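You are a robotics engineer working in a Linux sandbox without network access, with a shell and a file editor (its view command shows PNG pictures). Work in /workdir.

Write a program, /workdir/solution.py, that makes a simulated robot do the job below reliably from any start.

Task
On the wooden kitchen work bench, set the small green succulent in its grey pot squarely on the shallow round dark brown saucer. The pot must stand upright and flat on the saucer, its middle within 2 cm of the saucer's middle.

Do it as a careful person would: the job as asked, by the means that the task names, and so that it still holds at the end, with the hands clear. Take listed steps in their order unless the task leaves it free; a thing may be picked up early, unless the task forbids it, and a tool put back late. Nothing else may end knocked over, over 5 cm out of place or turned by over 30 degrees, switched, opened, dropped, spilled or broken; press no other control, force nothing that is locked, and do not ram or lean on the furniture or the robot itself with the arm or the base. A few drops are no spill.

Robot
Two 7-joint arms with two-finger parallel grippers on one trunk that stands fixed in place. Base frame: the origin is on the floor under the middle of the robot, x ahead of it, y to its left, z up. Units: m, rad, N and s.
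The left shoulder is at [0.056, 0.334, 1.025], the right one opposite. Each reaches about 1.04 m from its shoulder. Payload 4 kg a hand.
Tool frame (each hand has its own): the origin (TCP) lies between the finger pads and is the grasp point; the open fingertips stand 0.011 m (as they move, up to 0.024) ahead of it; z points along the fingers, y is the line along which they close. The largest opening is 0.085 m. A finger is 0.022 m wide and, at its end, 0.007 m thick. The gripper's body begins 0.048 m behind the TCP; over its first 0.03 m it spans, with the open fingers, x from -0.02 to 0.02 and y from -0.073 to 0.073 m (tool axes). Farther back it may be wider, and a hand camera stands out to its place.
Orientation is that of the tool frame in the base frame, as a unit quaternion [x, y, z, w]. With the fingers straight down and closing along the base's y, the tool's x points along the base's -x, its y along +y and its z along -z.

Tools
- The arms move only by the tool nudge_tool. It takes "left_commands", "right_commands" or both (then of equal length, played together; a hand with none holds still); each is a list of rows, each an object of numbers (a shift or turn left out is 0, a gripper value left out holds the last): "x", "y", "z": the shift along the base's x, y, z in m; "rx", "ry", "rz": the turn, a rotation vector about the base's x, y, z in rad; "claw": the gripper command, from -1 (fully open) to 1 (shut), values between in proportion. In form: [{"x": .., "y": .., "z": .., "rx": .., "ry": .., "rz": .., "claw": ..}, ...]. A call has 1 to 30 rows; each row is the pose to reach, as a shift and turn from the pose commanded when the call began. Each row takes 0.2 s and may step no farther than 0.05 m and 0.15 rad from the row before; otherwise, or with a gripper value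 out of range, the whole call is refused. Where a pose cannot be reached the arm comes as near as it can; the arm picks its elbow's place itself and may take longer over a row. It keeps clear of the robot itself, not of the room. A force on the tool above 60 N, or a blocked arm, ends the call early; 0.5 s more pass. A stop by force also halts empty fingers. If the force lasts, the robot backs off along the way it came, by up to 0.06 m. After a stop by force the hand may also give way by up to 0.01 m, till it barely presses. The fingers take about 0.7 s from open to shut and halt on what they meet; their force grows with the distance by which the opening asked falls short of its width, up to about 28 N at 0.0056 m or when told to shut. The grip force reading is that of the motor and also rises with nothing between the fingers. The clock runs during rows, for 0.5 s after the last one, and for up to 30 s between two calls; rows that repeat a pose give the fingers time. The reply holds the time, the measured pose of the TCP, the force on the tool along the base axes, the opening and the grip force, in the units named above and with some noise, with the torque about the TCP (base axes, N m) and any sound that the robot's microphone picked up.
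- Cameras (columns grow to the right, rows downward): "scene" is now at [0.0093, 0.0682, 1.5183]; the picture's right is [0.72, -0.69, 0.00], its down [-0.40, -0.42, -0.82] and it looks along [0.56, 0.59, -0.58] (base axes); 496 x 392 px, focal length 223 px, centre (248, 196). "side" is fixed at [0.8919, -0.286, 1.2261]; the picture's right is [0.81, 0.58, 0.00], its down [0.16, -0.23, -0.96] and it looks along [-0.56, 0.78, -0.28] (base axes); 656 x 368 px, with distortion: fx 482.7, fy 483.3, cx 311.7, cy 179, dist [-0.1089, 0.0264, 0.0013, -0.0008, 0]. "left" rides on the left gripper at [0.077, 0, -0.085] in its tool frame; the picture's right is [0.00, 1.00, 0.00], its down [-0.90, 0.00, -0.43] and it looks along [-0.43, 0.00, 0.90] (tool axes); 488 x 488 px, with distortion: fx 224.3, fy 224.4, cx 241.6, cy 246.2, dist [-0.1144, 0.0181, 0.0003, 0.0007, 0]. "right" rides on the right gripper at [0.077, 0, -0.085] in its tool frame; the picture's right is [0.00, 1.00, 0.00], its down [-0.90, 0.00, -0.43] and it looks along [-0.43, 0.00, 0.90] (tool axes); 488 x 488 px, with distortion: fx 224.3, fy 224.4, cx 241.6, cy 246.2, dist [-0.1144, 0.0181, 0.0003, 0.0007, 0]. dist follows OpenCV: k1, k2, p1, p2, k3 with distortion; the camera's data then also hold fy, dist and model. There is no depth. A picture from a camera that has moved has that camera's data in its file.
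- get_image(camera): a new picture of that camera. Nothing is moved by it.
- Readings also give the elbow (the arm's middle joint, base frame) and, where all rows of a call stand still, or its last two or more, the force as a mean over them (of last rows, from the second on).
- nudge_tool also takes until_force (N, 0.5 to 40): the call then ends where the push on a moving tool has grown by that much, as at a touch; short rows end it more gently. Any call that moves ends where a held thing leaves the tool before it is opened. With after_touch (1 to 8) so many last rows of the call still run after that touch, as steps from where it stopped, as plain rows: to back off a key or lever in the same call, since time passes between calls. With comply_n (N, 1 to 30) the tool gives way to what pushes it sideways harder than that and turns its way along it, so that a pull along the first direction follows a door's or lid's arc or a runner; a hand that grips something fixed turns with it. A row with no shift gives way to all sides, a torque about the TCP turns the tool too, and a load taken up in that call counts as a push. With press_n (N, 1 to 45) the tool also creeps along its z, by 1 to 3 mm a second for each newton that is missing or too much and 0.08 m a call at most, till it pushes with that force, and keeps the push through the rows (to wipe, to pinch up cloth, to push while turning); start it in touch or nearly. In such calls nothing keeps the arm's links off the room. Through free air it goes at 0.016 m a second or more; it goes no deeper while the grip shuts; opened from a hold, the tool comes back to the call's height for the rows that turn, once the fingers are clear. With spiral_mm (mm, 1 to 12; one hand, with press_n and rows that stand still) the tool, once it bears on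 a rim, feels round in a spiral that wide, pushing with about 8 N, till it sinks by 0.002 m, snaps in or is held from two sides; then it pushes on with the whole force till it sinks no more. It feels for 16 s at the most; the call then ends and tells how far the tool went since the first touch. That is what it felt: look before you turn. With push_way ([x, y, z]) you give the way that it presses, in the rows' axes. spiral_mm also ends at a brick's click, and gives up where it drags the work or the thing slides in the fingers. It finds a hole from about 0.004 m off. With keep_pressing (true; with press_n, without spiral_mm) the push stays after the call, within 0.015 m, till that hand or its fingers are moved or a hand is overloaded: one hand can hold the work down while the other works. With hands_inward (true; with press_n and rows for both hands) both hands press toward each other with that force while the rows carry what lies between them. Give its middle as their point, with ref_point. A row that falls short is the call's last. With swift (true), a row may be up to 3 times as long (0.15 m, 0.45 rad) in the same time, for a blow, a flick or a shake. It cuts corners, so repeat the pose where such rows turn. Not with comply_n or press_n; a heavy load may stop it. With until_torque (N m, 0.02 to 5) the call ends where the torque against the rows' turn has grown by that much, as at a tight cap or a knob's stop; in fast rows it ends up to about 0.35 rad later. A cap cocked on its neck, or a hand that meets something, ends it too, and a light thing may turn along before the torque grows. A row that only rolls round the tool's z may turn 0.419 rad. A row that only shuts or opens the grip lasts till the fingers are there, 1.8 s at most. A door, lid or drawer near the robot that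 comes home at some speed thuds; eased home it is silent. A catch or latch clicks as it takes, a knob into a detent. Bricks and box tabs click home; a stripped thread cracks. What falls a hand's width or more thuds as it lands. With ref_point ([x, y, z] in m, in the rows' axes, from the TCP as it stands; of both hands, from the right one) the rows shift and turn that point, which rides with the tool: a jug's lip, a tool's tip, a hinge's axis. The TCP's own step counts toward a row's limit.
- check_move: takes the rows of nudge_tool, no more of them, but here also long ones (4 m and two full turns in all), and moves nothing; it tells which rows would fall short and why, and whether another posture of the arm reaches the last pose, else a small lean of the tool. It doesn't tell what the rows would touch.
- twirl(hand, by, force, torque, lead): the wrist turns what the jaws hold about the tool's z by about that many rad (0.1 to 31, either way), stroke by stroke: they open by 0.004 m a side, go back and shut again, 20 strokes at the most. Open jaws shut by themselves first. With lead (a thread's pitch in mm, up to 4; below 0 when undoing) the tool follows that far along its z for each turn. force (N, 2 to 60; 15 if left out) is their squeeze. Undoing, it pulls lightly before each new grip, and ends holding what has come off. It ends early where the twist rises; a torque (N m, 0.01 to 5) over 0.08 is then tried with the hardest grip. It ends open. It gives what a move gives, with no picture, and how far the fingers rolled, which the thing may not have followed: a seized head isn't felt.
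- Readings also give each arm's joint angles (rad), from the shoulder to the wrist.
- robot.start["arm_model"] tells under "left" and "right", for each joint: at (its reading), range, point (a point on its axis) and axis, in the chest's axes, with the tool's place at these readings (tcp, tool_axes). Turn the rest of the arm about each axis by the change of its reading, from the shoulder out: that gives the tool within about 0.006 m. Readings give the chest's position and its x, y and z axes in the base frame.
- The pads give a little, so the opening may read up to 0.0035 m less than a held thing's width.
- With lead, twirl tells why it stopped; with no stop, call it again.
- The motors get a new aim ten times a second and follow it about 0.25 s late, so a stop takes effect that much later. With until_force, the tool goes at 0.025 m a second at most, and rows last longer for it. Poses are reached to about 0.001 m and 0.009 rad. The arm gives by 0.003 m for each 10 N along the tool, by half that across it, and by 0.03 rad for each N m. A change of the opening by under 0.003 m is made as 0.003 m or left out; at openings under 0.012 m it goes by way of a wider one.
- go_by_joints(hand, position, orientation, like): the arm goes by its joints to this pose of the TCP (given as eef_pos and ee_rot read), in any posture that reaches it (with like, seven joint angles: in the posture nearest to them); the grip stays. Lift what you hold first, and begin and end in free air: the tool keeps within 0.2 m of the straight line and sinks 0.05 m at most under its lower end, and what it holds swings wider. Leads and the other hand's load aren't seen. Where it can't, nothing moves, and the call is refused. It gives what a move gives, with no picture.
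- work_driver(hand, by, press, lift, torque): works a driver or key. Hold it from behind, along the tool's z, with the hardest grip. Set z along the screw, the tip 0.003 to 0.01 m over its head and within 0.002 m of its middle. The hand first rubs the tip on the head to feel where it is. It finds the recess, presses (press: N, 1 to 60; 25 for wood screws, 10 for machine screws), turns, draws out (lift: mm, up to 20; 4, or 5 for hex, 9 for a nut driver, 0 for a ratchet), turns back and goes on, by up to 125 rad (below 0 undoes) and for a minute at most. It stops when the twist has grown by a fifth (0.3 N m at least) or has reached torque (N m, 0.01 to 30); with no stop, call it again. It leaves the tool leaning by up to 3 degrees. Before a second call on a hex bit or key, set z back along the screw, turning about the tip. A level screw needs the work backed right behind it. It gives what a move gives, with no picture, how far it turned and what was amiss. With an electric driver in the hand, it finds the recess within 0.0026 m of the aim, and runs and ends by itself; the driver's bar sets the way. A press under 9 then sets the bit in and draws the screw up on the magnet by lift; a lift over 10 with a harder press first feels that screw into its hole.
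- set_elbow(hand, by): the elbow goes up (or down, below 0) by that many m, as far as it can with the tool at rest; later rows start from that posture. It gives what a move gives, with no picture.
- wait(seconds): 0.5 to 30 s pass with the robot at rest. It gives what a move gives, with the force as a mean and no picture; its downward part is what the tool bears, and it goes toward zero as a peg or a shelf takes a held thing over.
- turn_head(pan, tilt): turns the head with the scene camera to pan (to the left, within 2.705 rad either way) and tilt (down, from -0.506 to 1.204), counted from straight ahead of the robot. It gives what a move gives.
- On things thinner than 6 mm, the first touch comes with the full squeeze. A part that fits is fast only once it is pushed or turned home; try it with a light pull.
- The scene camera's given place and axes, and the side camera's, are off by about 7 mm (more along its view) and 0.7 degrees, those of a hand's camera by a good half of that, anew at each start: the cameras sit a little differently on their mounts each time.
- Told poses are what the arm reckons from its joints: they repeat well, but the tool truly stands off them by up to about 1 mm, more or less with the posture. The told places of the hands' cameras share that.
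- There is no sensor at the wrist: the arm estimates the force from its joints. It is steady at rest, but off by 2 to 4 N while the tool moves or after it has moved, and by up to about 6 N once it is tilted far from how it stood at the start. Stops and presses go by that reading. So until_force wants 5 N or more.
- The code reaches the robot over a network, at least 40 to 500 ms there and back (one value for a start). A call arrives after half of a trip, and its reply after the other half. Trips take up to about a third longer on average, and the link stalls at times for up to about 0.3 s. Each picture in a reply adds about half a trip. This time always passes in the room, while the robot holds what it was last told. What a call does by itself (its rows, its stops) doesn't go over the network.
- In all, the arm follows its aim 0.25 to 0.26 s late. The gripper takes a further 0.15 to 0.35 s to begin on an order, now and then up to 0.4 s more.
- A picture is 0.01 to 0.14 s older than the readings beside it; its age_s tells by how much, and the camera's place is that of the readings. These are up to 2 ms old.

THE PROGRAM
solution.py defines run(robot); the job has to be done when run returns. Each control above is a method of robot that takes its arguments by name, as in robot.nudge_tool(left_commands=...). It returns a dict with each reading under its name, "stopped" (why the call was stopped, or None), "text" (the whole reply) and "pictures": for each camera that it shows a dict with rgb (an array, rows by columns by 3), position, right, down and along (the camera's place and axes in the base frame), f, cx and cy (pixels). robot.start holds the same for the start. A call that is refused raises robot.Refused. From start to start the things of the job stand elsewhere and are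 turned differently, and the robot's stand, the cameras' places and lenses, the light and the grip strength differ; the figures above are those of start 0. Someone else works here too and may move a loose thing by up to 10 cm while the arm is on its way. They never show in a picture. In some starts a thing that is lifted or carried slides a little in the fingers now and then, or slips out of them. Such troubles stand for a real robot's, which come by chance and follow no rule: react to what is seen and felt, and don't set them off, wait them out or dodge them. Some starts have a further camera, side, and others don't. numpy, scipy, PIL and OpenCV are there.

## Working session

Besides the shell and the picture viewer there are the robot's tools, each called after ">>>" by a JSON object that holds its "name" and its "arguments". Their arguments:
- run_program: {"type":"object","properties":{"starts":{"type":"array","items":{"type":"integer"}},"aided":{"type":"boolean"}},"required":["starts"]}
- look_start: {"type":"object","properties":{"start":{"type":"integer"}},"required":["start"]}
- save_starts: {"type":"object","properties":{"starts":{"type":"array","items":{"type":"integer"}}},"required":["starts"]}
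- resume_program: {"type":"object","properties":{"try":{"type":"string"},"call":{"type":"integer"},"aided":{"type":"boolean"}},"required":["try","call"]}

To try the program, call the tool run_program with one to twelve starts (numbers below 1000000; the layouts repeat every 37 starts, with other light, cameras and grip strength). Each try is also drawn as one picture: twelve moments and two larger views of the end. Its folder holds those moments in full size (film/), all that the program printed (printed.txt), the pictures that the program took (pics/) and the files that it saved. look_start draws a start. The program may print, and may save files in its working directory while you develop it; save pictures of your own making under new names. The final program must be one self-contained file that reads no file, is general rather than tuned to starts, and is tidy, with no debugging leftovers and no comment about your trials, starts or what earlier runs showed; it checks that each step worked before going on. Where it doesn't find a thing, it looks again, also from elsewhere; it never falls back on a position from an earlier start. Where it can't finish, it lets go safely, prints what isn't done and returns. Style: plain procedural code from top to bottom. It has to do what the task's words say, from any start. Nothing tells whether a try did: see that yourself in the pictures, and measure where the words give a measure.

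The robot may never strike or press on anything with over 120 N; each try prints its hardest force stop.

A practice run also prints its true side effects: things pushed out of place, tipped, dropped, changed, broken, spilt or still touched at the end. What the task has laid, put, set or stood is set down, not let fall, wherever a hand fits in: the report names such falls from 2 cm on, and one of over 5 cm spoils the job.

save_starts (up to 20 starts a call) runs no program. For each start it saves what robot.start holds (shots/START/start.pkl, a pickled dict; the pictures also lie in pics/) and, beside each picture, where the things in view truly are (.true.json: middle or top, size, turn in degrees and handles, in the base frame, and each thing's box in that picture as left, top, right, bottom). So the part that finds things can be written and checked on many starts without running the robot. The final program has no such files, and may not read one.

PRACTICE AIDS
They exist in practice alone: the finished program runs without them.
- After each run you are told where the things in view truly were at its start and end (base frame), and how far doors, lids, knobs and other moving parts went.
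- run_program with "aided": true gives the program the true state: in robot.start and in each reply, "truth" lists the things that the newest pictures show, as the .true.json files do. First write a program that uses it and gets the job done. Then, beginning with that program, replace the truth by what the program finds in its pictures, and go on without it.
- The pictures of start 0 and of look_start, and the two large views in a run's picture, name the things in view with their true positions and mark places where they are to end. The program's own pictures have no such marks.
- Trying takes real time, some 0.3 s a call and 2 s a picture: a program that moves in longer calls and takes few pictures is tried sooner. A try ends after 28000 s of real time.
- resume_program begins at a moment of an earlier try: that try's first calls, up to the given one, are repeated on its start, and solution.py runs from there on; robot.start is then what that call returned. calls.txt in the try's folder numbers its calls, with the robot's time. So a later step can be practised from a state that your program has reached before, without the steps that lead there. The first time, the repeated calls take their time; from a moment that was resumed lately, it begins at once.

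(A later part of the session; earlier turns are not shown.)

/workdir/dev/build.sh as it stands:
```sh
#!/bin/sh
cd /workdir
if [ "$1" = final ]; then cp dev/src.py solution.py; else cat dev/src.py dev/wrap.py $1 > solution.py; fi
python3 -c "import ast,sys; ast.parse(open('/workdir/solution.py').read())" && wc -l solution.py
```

>>> {"name": "run_program", "arguments": {"starts": [39,40,43,47,48,51,54,55,56,37]}}

```text
start 39: the program ran to its end; ended at 90 s after 41 calls; force stops 0; side effects: none; picture: runs/019_start39/film.png
truly, at the start (base frame, m): succulent middle [0.96, 0.177, 0.902], turned 122.0 degrees; small dish middle [0.647, -0.206, 0.86], turned 80.0 degrees; coffee mill crank middle [0.79, -0.412, 1.039], turned to 0.0 degrees (shut 0.0, open 360.0); mug middle [0.751, -0.422, 0.895], turned -5.0 degrees
truly, at the end (base frame, m): succulent middle [0.648, -0.207, 0.908], turned 88.0 degrees; small dish middle [0.648, -0.207, 0.86], turned 80.0 degrees; coffee mill crank middle [0.79, -0.412, 1.039], turned to 0.0 degrees (shut 0.0, open 360.0); coffee mill hopper middle [0.835, -0.367, 0.969], turned -135.0 degrees; mug middle [0.751, -0.422, 0.895], turned -5.0 degrees; coffee mill drawer middle [0.827, -0.359, 0.882], slid to -0.0 (shut 0.0, open 0.065); coffee mill middle [0.835, -0.367, 0.898], turned -135.0 degrees; kitchen scale tare button middle [0.897, -0.246, 0.869], slid to -0.0 (shut 0.0, open 0.002); third bench drawer middle [0.737, -0.274, 0.704], slid to 0.0 (shut 0.0, open 0.4)
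truly, parts that move: coffee mill crank turns from 0 (shut) to 360 (open) degrees: 0 at the start, 0 to 0 on the way, 0 at the end; coffee mill drawer slides from 0 (shut) to 65 (open) mm: -0 at the start, -0 to -0 on the way, -0 at the end; kitchen scale tare button slides from 0 (shut) to 2 (open) mm: -0 at the start, -0 to -0 on the way, -0 at the end; second bench drawer slides from 0 (shut) to 400 (open) mm: 0 at the start, 0 to 0 on the way, 0 at the end; rice cooker lid release button slides from 0 (shut) to 2 (open) mm: -0 at the start, -0 to -0 on the way, -0 at the end; rice cooker cook button slides from 0 (shut) to 2 (open) mm: -0 at the start, -0 to -0 on the way, -0 at the end; rice cooker menu button slides from 0 (shut) to 2 (open) mm: -0 at the start, -0 to -0 on the way, -0 at the end; rice cooker cancel button slides from 0 (shut) to 2 (open) mm: -0 at the start, -0 to -0 on the way, -0 at the end
The pot stands 0.7 mm from the saucer's middle and leans by 1.0 degrees.
Done: the pot stands flat in the middle of the saucer.
t 90.1 cpu 2 pics 17

start 40: the program ran to its end; ended at 129 s after 75 calls; force stops 0; side effects: none; picture: runs/019_start40/film.png
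truly, at the start (base frame, m): succulent middle [0.472, 0.648, 0.902], turned 74.0 degrees; small dish middle [0.605, 0.464, 0.86], turned 76.0 degrees; oil pot middle [0.74, 0.06, 0.868], turned 0.0 degrees; mug middle [0.729, 0.232, 0.895], turned 40.0 degrees; coffee mill crank middle [0.75, 0.267, 1.039], turned to 0.0 degrees (shut 0.0, open 360.0)
truly, at the end (base frame, m): succulent middle [0.603, 0.464, 0.908], turned 57.0 degrees; small dish middle [0.604, 0.464, 0.86], turned 76.0 degrees; coffee mill hopper middle [0.75, 0.33, 0.969], turned -90.0 degrees; coffee mill crank middle [0.75, 0.267, 1.039], turned to 0.0 degrees (shut 0.0, open 360.0); coffee mill drawer middle [0.739, 0.33, 0.882], slid to -0.0 (shut 0.0, open 0.065); coffee mill middle [0.75, 0.33, 0.898], turned -90.0 degrees; kitchen scale middle [0.795, 0.515, 0.859], turned -90.0 degrees; teapot middle [0.731, 0.746, 0.887], turned 150.0 degrees; mug middle [0.729, 0.232, 0.895], turned 40.0 degrees; third bench drawer middle [0.615, 0.327, 0.704], slid to 0.0 (shut 0.0, open 0.4)
truly, parts that move: coffee mill crank turns from 0 (shut) to 360 (open) degrees: 0 at the start, 0 to 0 on the way, 0 at the end; kitchen scale tare button slides from 0 (shut) to 2 (open) mm: -0 at the start, -0 to -0 on the way, -0 at the end; coffee mill drawer slides from 0 (shut) to 65 (open) mm: -0 at the start, -0 to -0 on the way, -0 at the end; third bench drawer slides from 0 (shut) to 400 (open) mm: 0 at the start, 0 to 0 on the way, 0 at the end; second bench drawer slides from 0 (shut) to 400 (open) mm: 0 at the start, 0 to 0 on the way, 0 at the end; rice cooker cook button slides from 0 (shut) to 2 (open) mm: -0 at the start, -0 to -0 on the way, -0 at the end; rice cooker lid release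 button slides from 0 (shut) to 2 (open) mm: -0 at the start, -0 to -0 on the way, -0 at the end
The pot has slid in the fingers.
The pot has slid in the fingers.
The pot stands 1.1 mm from the saucer's middle and leans by 1.4 degrees.
Done: the pot stands flat in the middle of the saucer.
t 128.5 cpu 3 pics 29

start 43: the program ran to its end; ended at 188 s after 110 calls; force stops 0; side effects: none; picture: runs/019_start43/film.png
truly, at the start (base frame, m): succulent middle [0.912, 0.157, 0.902], turned -51.0 degrees; small dish middle [0.73, -0.151, 0.86], turned 18.0 degrees; coffee mill crank middle [0.755, -0.377, 1.039], turned to 0.0 degrees (shut 0.0, open 360.0); mug middle [0.715, -0.387, 0.895], turned -5.0 degrees; coffee mill hopper middle [0.799, -0.332, 0.969], turned -135.0 degrees
truly, at the end (base frame, m): succulent middle [0.731, -0.152, 0.908], turned -100.0 degrees; small dish middle [0.731, -0.151, 0.86], turned 18.0 degrees; coffee mill crank middle [0.755, -0.377, 1.039], turned to 0.0 degrees (shut 0.0, open 360.0); coffee mill hopper middle [0.799, -0.332, 0.969], turned -135.0 degrees; kitchen scale tare button middle [0.862, -0.211, 0.869], slid to -0.0 (shut 0.0, open 0.002); coffee mill drawer middle [0.791, -0.324, 0.882], slid to -0.0 (shut 0.0, open 0.065); coffee mill middle [0.799, -0.332, 0.898], turned -135.0 degrees; mug middle [0.715, -0.387, 0.895], turned -5.0 degrees; third bench drawer middle [0.702, -0.239, 0.704], slid to 0.0 (shut 0.0, open 0.4); egg steamer cover middle [0.33, -1.008, 0.992], turned -135.0 degrees; kitchen scale middle [0.962, -0.233, 0.859], turned -135.0 degrees; wooden pestle middle [0.413, -0.782, 0.864], turned 43.0 degrees
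truly, parts that move: coffee mill crank turns from 0 (shut) to 360 (open) degrees: 0 at the start, 0 to 0 on the way, 0 at the end; takoyaki plate switch slides from 0 (shut) to 10 (open) mm: 0 at the start, 0 to 0 on the way, 0 at the end; kitchen scale tare button slides from 0 (shut) to 2 (open) mm: -0 at the start, -0 to -0 on the way, -0 at the end; coffee mill drawer slides from 0 (shut) to 65 (open) mm: -0 at the start, -0 to -0 on the way, -0 at the end; third bench drawer slides from 0 (shut) to 400 (open) mm: 0 at the start, 0 to 0 on the way, 0 at the end; second bench drawer slides from 0 (shut) to 400 (open) mm: 0 at the start, 0 to 0 on the way, 0 at the end; rice cooker lid release button slides from 0 (shut) to 2 (open) mm: -0 at the start, -0 to -0 on the way, -0 at the end; rice cooker cook button slides from 0 (shut) to 2 (open) mm: -0 at the start, -0 to -0 on the way, -0 at the end
The pot has slid in the fingers.
The pot has slid in the fingers.
The pot has slid in the fingers.
The pot stands 1.6 mm from the saucer's middle and leans by 0.5 degrees.
Done: the pot stands flat in the middle of the saucer.
t 187.9 cpu 5 pics 42

start 47: the program ran to its end; ended at 78 s after 37 calls; force stops 0; side effects: none; picture: runs/019_start47/film.png
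truly, at the start (base frame, m): succulent middle [0.797, 0.046, 0.902], turned -36.0 degrees; small dish middle [0.641, -0.177, 0.86], turned 41.0 degrees; coffee mill crank middle [0.79, -0.341, 1.039], turned to 0.0 degrees (shut 0.0, open 360.0); mug middle [0.751, -0.351, 0.895], turned -5.0 degrees; oil pot middle [0.637, -0.481, 0.868], turned -45.0 degrees; coffee mill hopper middle [0.835, -0.297, 0.969], turned -135.0 degrees
truly, at the end (base frame, m): succulent middle [0.641, -0.177, 0.908], turned -54.0 degrees; small dish middle [0.641, -0.177, 0.86], turned 42.0 degrees; coffee mill crank middle [0.79, -0.341, 1.039], turned to 0.0 degrees (shut 0.0, open 360.0); coffee mill hopper middle [0.835, -0.297, 0.969], turned -135.0 degrees; mug middle [0.751, -0.351, 0.895], turned -5.0 degrees; egg steamer switch middle [0.292, -0.9, 0.91], slid to 0.0 (shut 0.0, open 0.01); coffee mill drawer middle [0.827, -0.289, 0.882], slid to -0.0 (shut 0.0, open 0.065); coffee mill middle [0.835, -0.297, 0.898], turned -135.0 degrees; egg steamer cover middle [0.365, -0.973, 0.992], turned -135.0 degrees; kitchen scale tare button middle [0.897, -0.176, 0.869], slid to -0.0 (shut 0.0, open 0.002); third bench drawer middle [0.737, -0.203, 0.704], slid to 0.0 (shut 0.0, open 0.4); oil pot middle [0.637, -0.481, 0.868], turned -45.0 degrees
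truly, parts that move: coffee mill crank turns from 0 (shut) to 360 (open) degrees: 0 at the start, 0 to 0 on the way, 0 at the end; takoyaki plate switch slides from 0 (shut) to 10 (open) mm: 0 at the start, 0 to 0 on the way, 0 at the end; coffee mill drawer slides from 0 (shut) to 65 (open) mm: -0 at the start, -0 to -0 on the way, -0 at the end; kitchen scale tare button slides from 0 (shut) to 2 (open) mm: -0 at the start, -0 to -0 on the way, -0 at the end; third bench drawer slides from 0 (shut) to 400 (open) mm: 0 at the start, 0 to 0 on the way, 0 at the end; second bench drawer slides from 0 (shut) to 400 (open) mm: 0 at the start, 0 to 0 on the way, 0 at the end; fourth bench drawer slides from 0 (shut) to 400 (open) mm: 0 at the start, 0 to 0 on the way, 0 at the end; egg steamer switch slides from 0 (shut) to 10 (open) mm: 0 at the start, 0 to 0 on the way, 0 at the end
The pot stands 0.5 mm from the saucer's middle and leans by 1.2 degrees.
Done: the pot stands flat in the middle of the saucer.
t 78.2 cpu 2 pics 15

start 48: the program ran to its end; ended at 118 s after 63 calls; force stops 0; side effects: none; picture: runs/019_start48/film.png
truly, at the start (base frame, m): succulent middle [0.752, -0.049, 0.902], turned -38.0 degrees; small dish middle [0.606, -0.213, 0.86], turned -93.0 degrees; coffee mill crank middle [0.79, -0.412, 1.039], turned to 0.0 degrees (shut 0.0, open 360.0); mug middle [0.751, -0.422, 0.895], turned -5.0 degrees; oil pot middle [0.637, -0.551, 0.868], turned -45.0 degrees; coffee mill hopper middle [0.835, -0.367, 0.969], turned -135.0 degrees; oil mop middle [0.718, -0.569, 0.904], turned -45.0 degrees; coffee mill drawer middle [0.827, -0.359, 0.882], slid to -0.0 (shut 0.0, open 0.065); coffee mill middle [0.835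, -0.367, 0.898], turned -135.0 degrees
truly, at the end (base frame, m): succulent middle [0.607, -0.214, 0.908], turned -68.0 degrees; small dish middle [0.607, -0.214, 0.86], turned -93.0 degrees; coffee mill crank middle [0.79, -0.412, 1.039], turned to 0.0 degrees (shut 0.0, open 360.0); coffee mill hopper middle [0.835, -0.367, 0.969], turned -135.0 degrees; mug middle [0.751, -0.422, 0.895], turned -5.0 degrees; egg steamer switch middle [0.292, -0.971, 0.91], slid to 0.0 (shut 0.0, open 0.01); coffee mill drawer middle [0.827, -0.359, 0.882], slid to -0.0 (shut 0.0, open 0.065); coffee mill middle [0.835, -0.367, 0.898], turned -135.0 degrees; kitchen scale tare button middle [0.897, -0.246, 0.869], slid to -0.0 (shut 0.0, open 0.002)
truly, parts that move: coffee mill crank turns from 0 (shut) to 360 (open) degrees: 0 at the start, 0 to 0 on the way, 0 at the end; coffee mill drawer slides from 0 (shut) to 65 (open) mm: -0 at the start, -0 to -0 on the way, -0 at the end; kitchen scale tare button slides from 0 (shut) to 2 (open) mm: -0 at the start, -0 to -0 on the way, -0 at the end; third bench drawer slides from 0 (shut) to 400 (open) mm: 0 at the start, 0 to 0 on the way, 0 at the end; second bench drawer slides from 0 (shut) to 400 (open) mm: 0 at the start, 0 to 0 on the way, 0 at the end; egg steamer switch slides from 0 (shut) to 10 (open) mm: 0 at the start, 0 to 0 on the way, 0 at the end
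The pot has slid in the fingers.
The pot stands 1.2 mm from the saucer's middle and leans by 1.1 degrees.
Done: the pot stands flat in the middle of the saucer.
t 117.5 cpu 3 pics 25

start 51: the program ran to its end; ended at 102 s after 61 calls; force stops 0; side effects: none; picture: runs/019_start51/film.png
truly, at the start (base frame, m): succulent middle [0.886, 0.045, 0.902], turned 156.0 degrees; small dish middle [0.701, -0.147, 0.86], turned 164.0 degrees; coffee mill crank middle [0.79, -0.341, 1.039], turned to 0.0 degrees (shut 0.0, open 360.0); mug middle [0.75, -0.352, 0.895], turned -5.0 degrees
truly, at the end (base frame, m): succulent middle [0.702, -0.147, 0.908], turned 137.0 degrees; small dish middle [0.702, -0.147, 0.86], turned 164.0 degrees; coffee mill crank middle [0.79, -0.341, 1.039], turned to 0.0 degrees (shut 0.0, open 360.0); coffee mill hopper middle [0.834, -0.297, 0.969], turned -135.0 degrees; mug middle [0.75, -0.352, 0.895], turned -5.0 degrees; coffee mill drawer middle [0.826, -0.289, 0.882], slid to -0.0 (shut 0.0, open 0.065); coffee mill middle [0.834, -0.297, 0.898], turned -135.0 degrees; kitchen scale tare button middle [0.897, -0.176, 0.869], slid to -0.0 (shut 0.0, open 0.002); egg steamer switch middle [0.292, -0.9, 0.91], slid to 0.0 (shut 0.0, open 0.01); egg steamer cover middle [0.365, -0.973, 0.992], turned -135.0 degrees; third bench drawer middle [0.737, -0.203, 0.704], slid to 0.0 (shut 0.0, open 0.4)
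truly, parts that move: coffee mill crank turns from 0 (shut) to 360 (open) degrees: 0 at the start, 0 to 0 on the way, 0 at the end; takoyaki plate switch slides from 0 (shut) to 10 (open) mm: 0 at the start, 0 to 0 on the way, 0 at the end; coffee mill drawer slides from 0 (shut) to 65 (open) mm: -0 at the start, -0 to -0 on the way, -0 at the end; kitchen scale tare button slides from 0 (shut) to 2 (open) mm: -0 at the start, -0 to -0 on the way, -0 at the end; third bench drawer slides from 0 (shut) to 400 (open) mm: 0 at the start, 0 to 0 on the way, 0 at the end; second bench drawer slides from 0 (shut) to 400 (open) mm: 0 at the start, 0 to 0 on the way, 0 at the end; rice cooker cook button slides from 0 (shut) to 2 (open) mm: -0 at the start, -0 to -0 on the way, -0 at the end; rice cooker lid release button slides from 0 (shut) to 2 (open) mm: -0 at the start, -0 to -0 on the way, -0 at the end
The pot has slid in the fingers.
The pot stands 0.9 mm from the saucer's middle and leans by 1.4 degrees.
Done: the pot stands flat in the middle of the saucer.
t 101.7 cpu 3 pics 24

start 54: the program ran to its end; ended at 120 s after 62 calls; force stops 0; side effects: none; picture: runs/019_start54/film.png
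truly, at the start (base frame, m): succulent middle [0.649, 0.803, 0.902], turned -40.0 degrees; small dish middle [0.561, 0.282, 0.86], turned 119.0 degrees
truly, at the end (base frame, m): succulent middle [0.561, 0.282, 0.908], turned -91.0 degrees; small dish middle [0.561, 0.282, 0.86], turned 119.0 degrees; coffee mill crank middle [0.85, 0.317, 1.039], turned to 0.0 degrees (shut 0.0, open 360.0); coffee mill hopper middle [0.85, 0.38, 0.969], turned -90.0 degrees; mug middle [0.829, 0.282, 0.895], turned 40.0 degrees; coffee mill drawer middle [0.839, 0.38, 0.882], slid to -0.0 (shut 0.0, open 0.065); kitchen scale tare button middle [0.809, 0.51, 0.869], slid to -0.0 (shut 0.0, open 0.002); coffee mill middle [0.85, 0.38, 0.898], turned -90.0 degrees
truly, parts that move: coffee mill crank turns from 0 (shut) to 360 (open) degrees: 0 at the start, 0 to 0 on the way, 0 at the end; coffee mill drawer slides from 0 (shut) to 65 (open) mm: -0 at the start, -0 to -0 on the way, -0 at the end; kitchen scale tare button slides from 0 (shut) to 2 (open) mm: -0 at the start, -0 to -0 on the way, -0 at the end; second bench drawer slides from 0 (shut) to 400 (open) mm: 0 at the start, 0 to 0 on the way, 0 at the end; rice cooker cook button slides from 0 (shut) to 2 (open) mm: -0 at the start, -0 to -0 on the way, -0 at the end; rice cooker lid release button slides from 0 (shut) to 2 (open) mm: -0 at the start, -0 to -0 on the way, -0 at the end; rice cooker menu button slides from 0 (shut) to 2 (open) mm: -0 at the start, -0 to -0 on the way, -0 at the end; rice cooker cancel button slides from 0 (shut) to 2 (open) mm: -0 at the start, -0 to -0 on the way, -0 at the end
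The pot has slid in the fingers.
The pot stands 0.6 mm from the saucer's middle and leans by 0.7 degrees.
Done: the pot stands flat in the middle of the saucer.
t 119.4 cpu 4 pics 25

start 55: the program ran to its end; ended at 75 s after 41 calls; force stops 0; side effects: none; picture: runs/019_start55/film.png
truly, at the start (base frame, m): succulent middle [0.807, 0.26, 0.902], turned 1.0 degrees; small dish middle [0.795, -0.212, 0.86], turned -86.0 degrees
truly, at the end (base frame, m): succulent middle [0.796, -0.213, 0.908], turned -30.0 degrees; small dish middle [0.796, -0.214, 0.86], turned -86.0 degrees; coffee mill hopper middle [1.0, -0.22, 0.969], turned -90.0 degrees; coffee mill crank middle [1.0, -0.283, 1.039], turned to 0.0 degrees (shut 0.0, open 360.0); kitchen scale tare button middle [0.959, -0.09, 0.869], slid to -0.0 (shut 0.0, open 0.002); coffee mill drawer middle [0.989, -0.22, 0.882], slid to -0.0 (shut 0.0, open 0.065); coffee mill middle [1.0, -0.22, 0.898], turned -90.0 degrees; mug middle [0.979, -0.318, 0.895], turned 40.0 degrees; third bench drawer middle [0.865, -0.223, 0.704], slid to 0.0 (shut 0.0, open 0.4); kitchen scale middle [1.045, -0.035, 0.859], turned -90.0 degrees
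truly, parts that move: coffee mill crank turns from 0 (shut) to 360 (open) degrees: 0 at the start, 0 to 0 on the way, 0 at the end; kitchen scale tare button slides from 0 (shut) to 2 (open) mm: -0 at the start, -0 to -0 on the way, -0 at the end; coffee mill drawer slides from 0 (shut) to 65 (open) mm: -0 at the start, -0 to -0 on the way, -0 at the end; third bench drawer slides from 0 (shut) to 400 (open) mm: 0 at the start, 0 to 0 on the way, 0 at the end; rice cooker cook button slides from 0 (shut) to 2 (open) mm: -0 at the start, -0 to -0 on the way, -0 at the end; rice cooker lid release button slides from 0 (shut) to 2 (open) mm: -0 at the start, -0 to -0 on the way, -0 at the end; rice cooker menu button slides from 0 (shut) to 2 (open) mm: -0 at the start, -0 to -0 on the way, -0 at the end; second bench drawer slides from 0 (shut) to 400 (open) mm: 0 at the start, 0 to 0 on the way, 0 at the end
The pot stands 0.4 mm from the saucer's middle and leans by 0.6 degrees.
Done: the pot stands flat in the middle of the saucer.
t 74.9 cpu 2 pics 17

start 56: the program ran to its end; ended at 69 s after 39 calls; force stops 0; side effects: none; picture: runs/019_start56/film.png
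truly, at the start (base frame, m): succulent middle [0.84, 0.091, 0.902], turned 124.0 degrees; small dish middle [0.592, -0.119, 0.86], turned -145.0 degrees; coffee mill crank middle [0.79, -0.341, 1.039], turned to 0.0 degrees (shut 0.0, open 360.0); mug middle [0.751, -0.351, 0.895], turned -5.0 degrees
truly, at the end (base frame, m): succulent middle [0.593, -0.12, 0.908], turned 116.0 degrees; small dish middle [0.593, -0.12, 0.86], turned -146.0 degrees; egg steamer switch middle [0.292, -0.9, 0.91], slid to 0.0 (shut 0.0, open 0.01); coffee mill crank middle [0.79, -0.341, 1.039], turned to 0.0 degrees (shut 0.0, open 360.0); egg steamer cover middle [0.365, -0.973, 0.992], turned -135.0 degrees; mug middle [0.751, -0.351, 0.895], turned -5.0 degrees; coffee mill hopper middle [0.835, -0.297, 0.969], turned -135.0 degrees
truly, parts that move: coffee mill crank turns from 0 (shut) to 360 (open) degrees: 0 at the start, 0 to 0 on the way, 0 at the end; takoyaki plate switch slides from 0 (shut) to 10 (open) mm: 0 at the start, 0 to 0 on the way, 0 at the end; kitchen scale tare button slides from 0 (shut) to 2 (open) mm: -0 at the start, -0 to -0 on the way, -0 at the end; second bench drawer slides from 0 (shut) to 400 (open) mm: 0 at the start, 0 to 0 on the way, 0 at the end; coffee mill drawer slides from 0 (shut) to 65 (open) mm: -0 at the start, -0 to -0 on the way, -0 at the end; third bench drawer slides from 0 (shut) to 400 (open) mm: 0 at the start, 0 to 0 on the way, 0 at the end; rice cooker cook button slides from 0 (shut) to 2 (open) mm: -0 at the start, -0 to -0 on the way, -0 at the end; egg steamer switch slides from 0 (shut) to 10 (open) mm: 0 at the start, 0 to 0 on the way, 0 at the end
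The pot stands 0.2 mm from the saucer's middle and leans by 1.2 degrees.
Done: the pot stands flat in the middle of the saucer.
t 69.4 cpu 2 pics 16

start 37: the program ran to its end; ended at 100 s after 48 calls; force stops 0; side effects: none; picture: runs/019_start37/film.png
truly, at the start (base frame, m): succulent middle [0.556, 0.826, 0.902], turned -104.0 degrees; small dish middle [0.57, 0.279, 0.86], turned 123.0 degrees; oil pot middle [0.74, 0.11, 0.868], turned 0.0 degrees; coffee mill crank middle [0.75, 0.317, 1.039], turned to 0.0 degrees (shut 0.0, open 360.0); coffee mill hopper middle [0.75, 0.38, 0.969], turned -90.0 degrees; mug middle [0.729, 0.282, 0.895], turned 40.0 degrees; sesame mortar middle [0.77, -0.06, 0.882], turned 0.0 degrees; kitchen scale tare button middle [0.709, 0.51, 0.869], slid to -0.0 (shut 0.0, open 0.002); coffee mill drawer middle [0.739, 0.38, 0.882], slid to -0.0 (shut 0.0, open 0.065); oil mop middle [0.81, 0.155, 0.904], turned 0.0 degrees; fourth bench drawer middle [0.615, -0.068, 0.704], slid to 0.0 (shut 0.0, open 0.4); coffee mill middle [0.75, 0.38, 0.898], turned -90.0 degrees
truly, at the end (base frame, m): succulent middle [0.57, 0.279, 0.908], turned -149.0 degrees; small dish middle [0.57, 0.279, 0.86], turned 123.0 degrees; coffee mill crank middle [0.75, 0.317, 1.039], turned to 0.0 degrees (shut 0.0, open 360.0); coffee mill hopper middle [0.75, 0.38, 0.969], turned -90.0 degrees; mug middle [0.729, 0.282, 0.895], turned 40.0 degrees; coffee mill drawer middle [0.739, 0.38, 0.882], slid to -0.0 (shut 0.0, open 0.065); coffee mill middle [0.75, 0.38, 0.898], turned -90.0 degrees; kitchen scale tare button middle [0.709, 0.51, 0.869], slid to -0.0 (shut 0.0, open 0.002); third bench drawer middle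 [0.615, 0.377, 0.704], slid to 0.0 (shut 0.0, open 0.4); oil pot middle [0.74, 0.11, 0.868], turned 0.0 degrees; kitchen scale middle [0.795, 0.565, 0.859], turned -90.0 degrees; oil mop middle [0.81, 0.155, 0.904], turned 0.0 degrees; coffee bean cup middle [0.88, 0.41, 0.875], turned 0.0 degrees
truly, parts that move: coffee mill crank turns from 0 (shut) to 360 (open) degrees: 0 at the start, 0 to 0 on the way, 0 at the end; kitchen scale tare button slides from 0 (shut) to 2 (open) mm: -0 at the start, -0 to -0 on the way, -0 at the end; coffee mill drawer slides from 0 (shut) to 65 (open) mm: -0 at the start, -0 to -0 on the way, -0 at the end; fourth bench drawer slides from 0 (shut) to 400 (open) mm: 0 at the start, 0 to 0 on the way, 0 at the end; third bench drawer slides from 0 (shut) to 400 (open) mm: 0 at the start, 0 to 0 on the way, 0 at the end; second bench drawer slides from 0 (shut) to 400 (open) mm: 0 at the start, 0 to 0 on the way, 0 at the end; rice cooker cook button slides from 0 (shut) to 2 (open) mm: -0 at the start, -0 to -0 on the way, -0 at the end; rice cooker lid release button slides from 0 (shut) to 2 (open) mm: -0 at the start, -0 to -0 on the way, -0 at the end
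The pot stands 0.5 mm from the saucer's middle and leans by 0.8 degrees.
Done: the pot stands flat in the middle of the saucer.
t 99.6 cpu 2 pics 20
```

```bash
cd /workdir && for s in 40 43 48 51 54; do echo == $s; grep -E "holds_fast|> (take_pot|put_aside|seat|let_go|carry|examine)|STOP|SOUND" runs/019_start$s/trace.txt | cut -c1-170; done
```

```text
== 40
  14.5 > examine_saucer
  41.7 > take_pot
  47.4 > carry
  50.1   holds_fast (False, 'area', 0.65, 'mid', '[-0.2, 27.4]', 'held', '[471.8, 649.1, 877.8, 2.5, -1.8, -0.2]')
  50.1 > put_aside
  51.9     nudge_tool 18 l [0.4664, 0.6492, 0.9154] F [-0.5, 0.2, 0.0] gap 0.0809 STOP stopped in row 6 (left hand): the force on the tool changed by as much as was asked
  51.9 > let_go
  69.4 > take_pot
  75.0 > carry
  77.7   holds_fast (False, 'area', 0.69, 'mid', '[0.4, 26.1]', 'held', '[470.5, 649.4, 876.4, 6.2, 7.0, -7.3]')
  77.7 > put_aside
  79.7     nudge_tool 17 l [0.4651, 0.6491, 0.9108] F [-1.7, -2.0, -1.9] gap 0.0816 STOP stopped in row 6 (left hand): the force on the tool changed by as much as was ask
  79.7 > let_go
  97.3 > take_pot
 103.1 > carry
 105.2   holds_fast (True, 'area', 1.0, 'mid', '[0.0, -0.0]', 'held', '[468.5, 649.2, 875.9, 0.6, -5.6, 0.3]')
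 108.8   holds_fast (True, 'area', 1.02, 'mid', '[0.4, 8.0]', 'held', '[529.6, 569.6, 878.0, -5.5, -1.1, -148.9]')
 110.8   holds_fast (True, 'area', 1.04, 'mid', '[0.4, 7.4]', 'held', '[552.5, 540.6, 876.2, -7.1, 2.3, -213.7]')
 112.7   holds_fast (True, 'area', 1.04, 'mid', '[0.1, 7.3]', 'held', '[575.5, 511.2, 877.4, 3.8, -2.1, -265.6]')
 114.7   holds_fast (True, 'area', 1.06, 'mid', '[-0.3, 7.4]', 'held', '[598.0, 481.5, 876.8, -5.8, -4.8, -297.9]')
 116.8   holds_fast (True, 'area', 1.05, 'mid', '[-0.1, 7.4]', 'held', '[614.9, 463.5, 877.3, 1.6, -1.2, -297.4]')
 118.3 > seat
 121.4     nudge_tool 17 l [0.6008, 0.4649, 0.8939] F [-0.3, -1.6, -0.7] gap 0.0813 STOP stopped in row 12 (left hand): the force on the tool changed by as much as was as
 121.4 > let_go
== 43
  14.4 > examine_saucer
  38.0 > take_pot
  43.6 > carry
  45.8   holds_fast (True, 'area', 1.0, 'mid', '[0.1, -0.1]', 'held', '[912.0, 153.4, 876.1, -4.3, -3.8, 9.3]')
  49.3   holds_fast (True, 'area', 0.99, 'mid', '[0.4, 4.3]', 'held', '[863.2, 65.6, 877.7, -1.3, -3.9, -113.0]')
  52.9   holds_fast (True, 'area', 0.98, 'mid', '[0.3, 9.5]', 'held', '[813.2, -22.5, 877.0, -7.2, -1.8, -231.2]')
  55.3   holds_fast (True, 'area', 0.99, 'mid', '[0.3, 9.8]', 'held', '[787.5, -67.2, 876.3, -4.7, 1.3, -288.3]')
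  57.3   holds_fast (False, 'area', 0.98, 'mid', '[0.1, 10.3]', 'held', '[770.1, -100.3, 877.8, -8.4, -4.7, -337.9]')
  57.3 > put_aside
  67.3     nudge_tool 20 l [0.8256, 0.0225, 0.8927] F [-0.4, -0.8, -1.9] gap 0.0813 STOP stopped in row 16 (left hand): the force on the tool changed by as much as was as
  67.3 > let_go
  85.3 > take_pot
  91.2 > carry
  93.4   holds_fast (True, 'area', 1.0, 'mid', '[0.0, 0.0]', 'held', '[826.0, 22.2, 876.8, 0.8, 1.4, -0.2]')
  96.9   holds_fast (False, 'area', 0.53, 'mid', '[-2.4, 19.1]', 'held', '[782.9, -64.2, 880.2, -3.9, -4.0, -125.1]')
  96.9 > put_aside
  99.0     nudge_tool 19 l [0.7795, -0.0629, 0.9175] F [0.1, -0.4, -1.0] gap 0.0815 STOP stopped in row 7 (left hand): the force on the tool changed by as much as was ask
  99.0 > let_go
 117.2 > take_pot
 123.1 > carry
 125.3   holds_fast (True, 'area', 1.0, 'mid', '[0.0, -0.0]', 'held', '[782.2, -65.1, 876.9, 0.7, 9.4, 8.9]')
 127.3   holds_fast (True, 'area', 1.0, 'mid', '[-0.0, -0.1]', 'held', '[766.5, -98.7, 876.4, -3.0, 3.4, -34.8]')
 129.4   holds_fast (False, 'area', 1.04, 'mid', '[-0.6, 10.8]', 'held', '[749.3, -131.3, 877.4, -1.0, 7.3, -65.1]')
 129.4 > put_aside
 140.1     nudge_tool 20 l [0.8253, 0.0212, 0.8941] F [0.1, -1.3, -3.9] gap 0.0813 STOP stopped in row 14 (left hand): the force on the tool changed by as much as was ask
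 140.1 > let_go
 158.3 > take_pot
 164.1 > carry
 166.2   holds_fast (True, 'area', 1.0, 'mid', '[-0.0, -0.1]', 'held', '[827.7, 20.1, 876.4, 1.1, 0.2, 0.4]')
 169.6   holds_fast (True, 'area', 1.01, 'mid', '[0.1, -0.7]', 'held', '[783.3, -65.5, 877.1, -2.8, 11.3, -118.7]')
 171.7   holds_fast (True, 'area', 1.01, 'mid', '[-0.1, -0.9]', 'held', '[766.4, -98.4, 876.8, -7.0, 6.6, -172.6]')
 173.7   holds_fast (True, 'area', 1.01, 'mid', '[-0.3, -0.7]', 'held', '[749.4, -131.5, 877.5, 3.8, 2.6, -221.6]')
 175.6   holds_fast (True, 'area', 1.01, 'mid', '[-0.4, -0.3]', 'held', '[734.6, -159.4, 876.4, -2.3, 3.5, -262.9]')
 177.2 > seat
 180.4     nudge_tool 18 l [0.7248, -0.151, 0.8938] F [-0.8, -1.3, -3.5] gap 0.0832 STOP stopped in row 13 (left hand): the force on the tool changed by as much as was as
 180.4 > let_go
== 48
  14.8 > examine_saucer
  47.8 > take_pot
  54.1 > carry
  57.2   holds_fast (False, 'area', 0.68, 'mid', '[-1.7, 21.7]', 'held', '[815.7, 20.7, 876.8, -2.3, -5.7, 3.8]')
  57.2 > put_aside
  60.1     nudge_tool 17 l [0.8111, 0.0226, 0.9069] F [-1.8, -3.0, -2.5] gap 0.0813 STOP stopped in row 9 (left hand): the force on the tool changed by as much as was ask
  60.1 > let_go
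  79.8 > take_pot
  85.9 > carry
  88.5   holds_fast (True, 'area', 1.0, 'mid', '[-0.0, 0.2]', 'held', '[814.9, 20.3, 876.5, 2.5, 7.1, 8.2]')
  92.5   holds_fast (True, 'area', 1.0, 'mid', '[-0.0, 0.1]', 'held', '[750.7, -56.3, 877.4, 0.3, 12.3, -127.4]')
  96.5   holds_fast (True, 'area', 1.0, 'mid', '[-0.2, 0.3]', 'held', '[686.1, -134.1, 877.2, -4.5, 7.5, -263.8]')
  98.8   holds_fast (True, 'area', 1.0, 'mid', '[-0.2, 0.4]', 'held', '[662.1, -162.3, 876.6, -0.7, 3.6, -310.5]')
 101.3   holds_fast (True, 'area', 1.0, 'mid', '[-0.2, 0.5]', 'held', '[637.2, -190.1, 876.8, 1.7, 6.9, -363.9]')
 103.7   holds_fast (True, 'area', 1.0, 'mid', '[-0.2, 0.5]', 'held', '[613.5, -218.2, 877.3, 3.8, 9.6, -409.2]')
 105.7 > seat
 109.0     nudge_tool 18 l [0.6028, -0.2096, 0.8936] F [1.0, -2.4, -5.5] gap 0.0816 STOP stopped in row 13 (left hand): the force on the tool changed by as much as was as
 109.0 > let_go
== 51
  14.3 > examine_saucer
  41.9 > take_pot
  47.5 > carry
  49.6   holds_fast (False, 'area', 0.5, 'mid', '[-11.4, 25.6]', 'held', '[952.9, 26.4, 881.4, -4.3, -17.3, -8.9]')
  49.6 > put_aside
  51.9     nudge_tool 20 l [0.9481, 0.0284, 0.9181] F [2.0, -0.2, -1.0] gap 0.0823 STOP stopped in row 8 (left hand): the force on the tool changed by as much as was aske
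  51.9 > let_go
  68.9 > take_pot
  74.9 > carry
  77.0   holds_fast (True, 'area', 1.0, 'mid', '[0.1, 0.3]', 'held', '[953.4, 27.1, 876.1, -8.0, 1.4, 8.7]')
  80.5   holds_fast (True, 'area', 1.0, 'mid', '[-0.9, 3.4]', 'held', '[873.3, -33.6, 877.8, 1.6, 1.8, -98.0]')
  84.0   holds_fast (True, 'area', 1.01, 'mid', '[-1.1, 3.3]', 'held', '[793.1, -93.2, 876.6, -2.1, -2.5, -211.8]')
  86.0   holds_fast (True, 'area', 1.01, 'mid', '[-1.1, 3.4]', 'held', '[763.9, -115.2, 876.9, -1.4, 0.0, -239.7]')
  87.9   holds_fast (True, 'area', 1.0, 'mid', '[-1.0, 3.5]', 'held', '[733.5, -137.7, 876.6, 0.3, 4.1, -279.8]')
  89.6   holds_fast (True, 'area', 1.01, 'mid', '[-1.0, 3.6]', 'held', '[711.1, -155.1, 877.6, -2.2, -4.6, -312.7]')
  91.2 > seat
  94.3     nudge_tool 17 l [0.6994, -0.1439, 0.8948] F [2.0, -0.3, -0.8] gap 0.0823 STOP stopped in row 13 (left hand): the force on the tool changed by as much as was as
  94.3 > let_go
== 54
  14.8 > examine_saucer
  42.8 > take_pot
  49.0 > carry
  52.0   holds_fast (False, 'area', 0.53, 'mid', '[0.0, 19.0]', 'held', '[649.4, 804.7, 879.0, 5.1, -7.0, 10.8]')
  52.0 > put_aside
  54.1     nudge_tool 18 l [0.643, 0.8035, 0.9159] F [0.2, 1.4, 2.6] gap 0.0819 STOP stopped in row 5 (left hand): the force on the tool changed by as much as was asked; 
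  54.1 > let_go
  73.6 > take_pot
  79.5 > carry
  81.9   holds_fast (True, 'area', 1.0, 'mid', '[-0.0, -0.1]', 'held', '[649.2, 804.8, 876.6, -0.5, 0.8, 0.3]')
  85.7   holds_fast (True, 'area', 1.0, 'mid', '[-0.2, -0.1]', 'held', '[633.7, 704.7, 876.6, 3.5, 7.1, -152.9]')
  89.5   holds_fast (True, 'area', 1.0, 'mid', '[-0.5, -0.2]', 'held', '[619.2, 605.0, 876.8, 3.3, 4.2, -306.7]')
  93.3   holds_fast (True, 'area', 0.99, 'mid', '[-0.5, 0.1]', 'held', '[603.4, 506.1, 877.8, 3.1, -0.4, -470.9]')
  97.2   holds_fast (True, 'area', 0.99, 'mid', '[-0.5, -0.0]', 'held', '[588.0, 405.1, 877.3, -4.1, -0.2, -625.5]')
  99.5   holds_fast (True, 'area', 0.99, 'mid', '[-0.4, -0.2]', 'held', '[582.4, 368.9, 876.5, 2.5, 4.9, -688.3]')
 101.7   holds_fast (True, 'area', 0.99, 'mid', '[-0.4, -0.2]', 'held', '[576.6, 332.2, 876.7, 5.5, 0.9, -743.5]')
 104.0   holds_fast (True, 'area', 0.99, 'mid', '[-0.3, -0.4]', 'held', '[571.7, 295.2, 877.8, 1.7, 0.9, -805.2]')
 105.8   holds_fast (True, 'area', 0.99, 'mid', '[-0.4, -0.1]', 'held', '[568.6, 276.4, 876.1, 1.8, 1.0, -805.1]')
 107.7 > seat
 110.9     nudge_tool 18 l [0.5575, 0.286, 0.8942] F [0.0, 0.2, -1.5] gap 0.0829 STOP stopped in row 12 (left hand): the force on the tool changed by as much as was asked
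 110.9 > let_go
```

View /workdir/runs/019_start43/film.png

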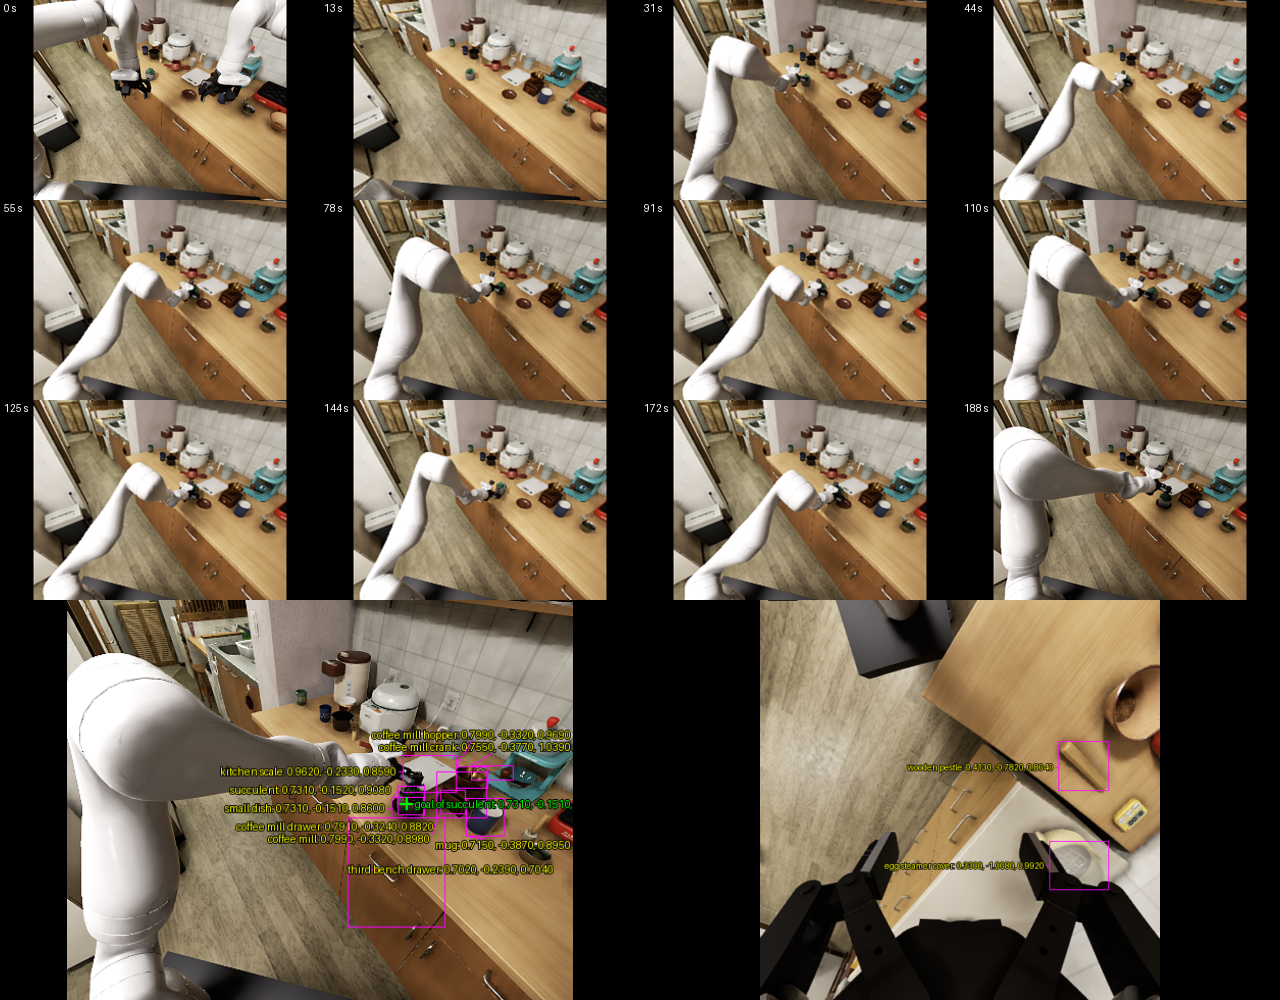

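```bash
cd /workdir && dev/build.sh final && cmp solution.py dev/src.py && grep -nE "open\(|truth|pickle|import " solution.py && md5sum solution.py && python3 - <<'E'
import ast,re
s=open('/workdir/solution.py').read(); t=ast.parse(s)
names=[n.name for n in t.body if isinstance(n,ast.FunctionDef)]+[x.id for n in t.body if isinstance(n,ast.Assign) for x in n.targets]
print('unused:',[n for n in names if len(re.findall(r'\b'+n+r'\b',s))<2])
E
```

```text
777 solution.py
6:import cv2
7:import numpy as np
8:from numpy.linalg import norm
9:from scipy.spatial.transform import Rotation as Rot
a5150d6994d96e111851830bc0b3a3b1  solution.py
unused: []
```

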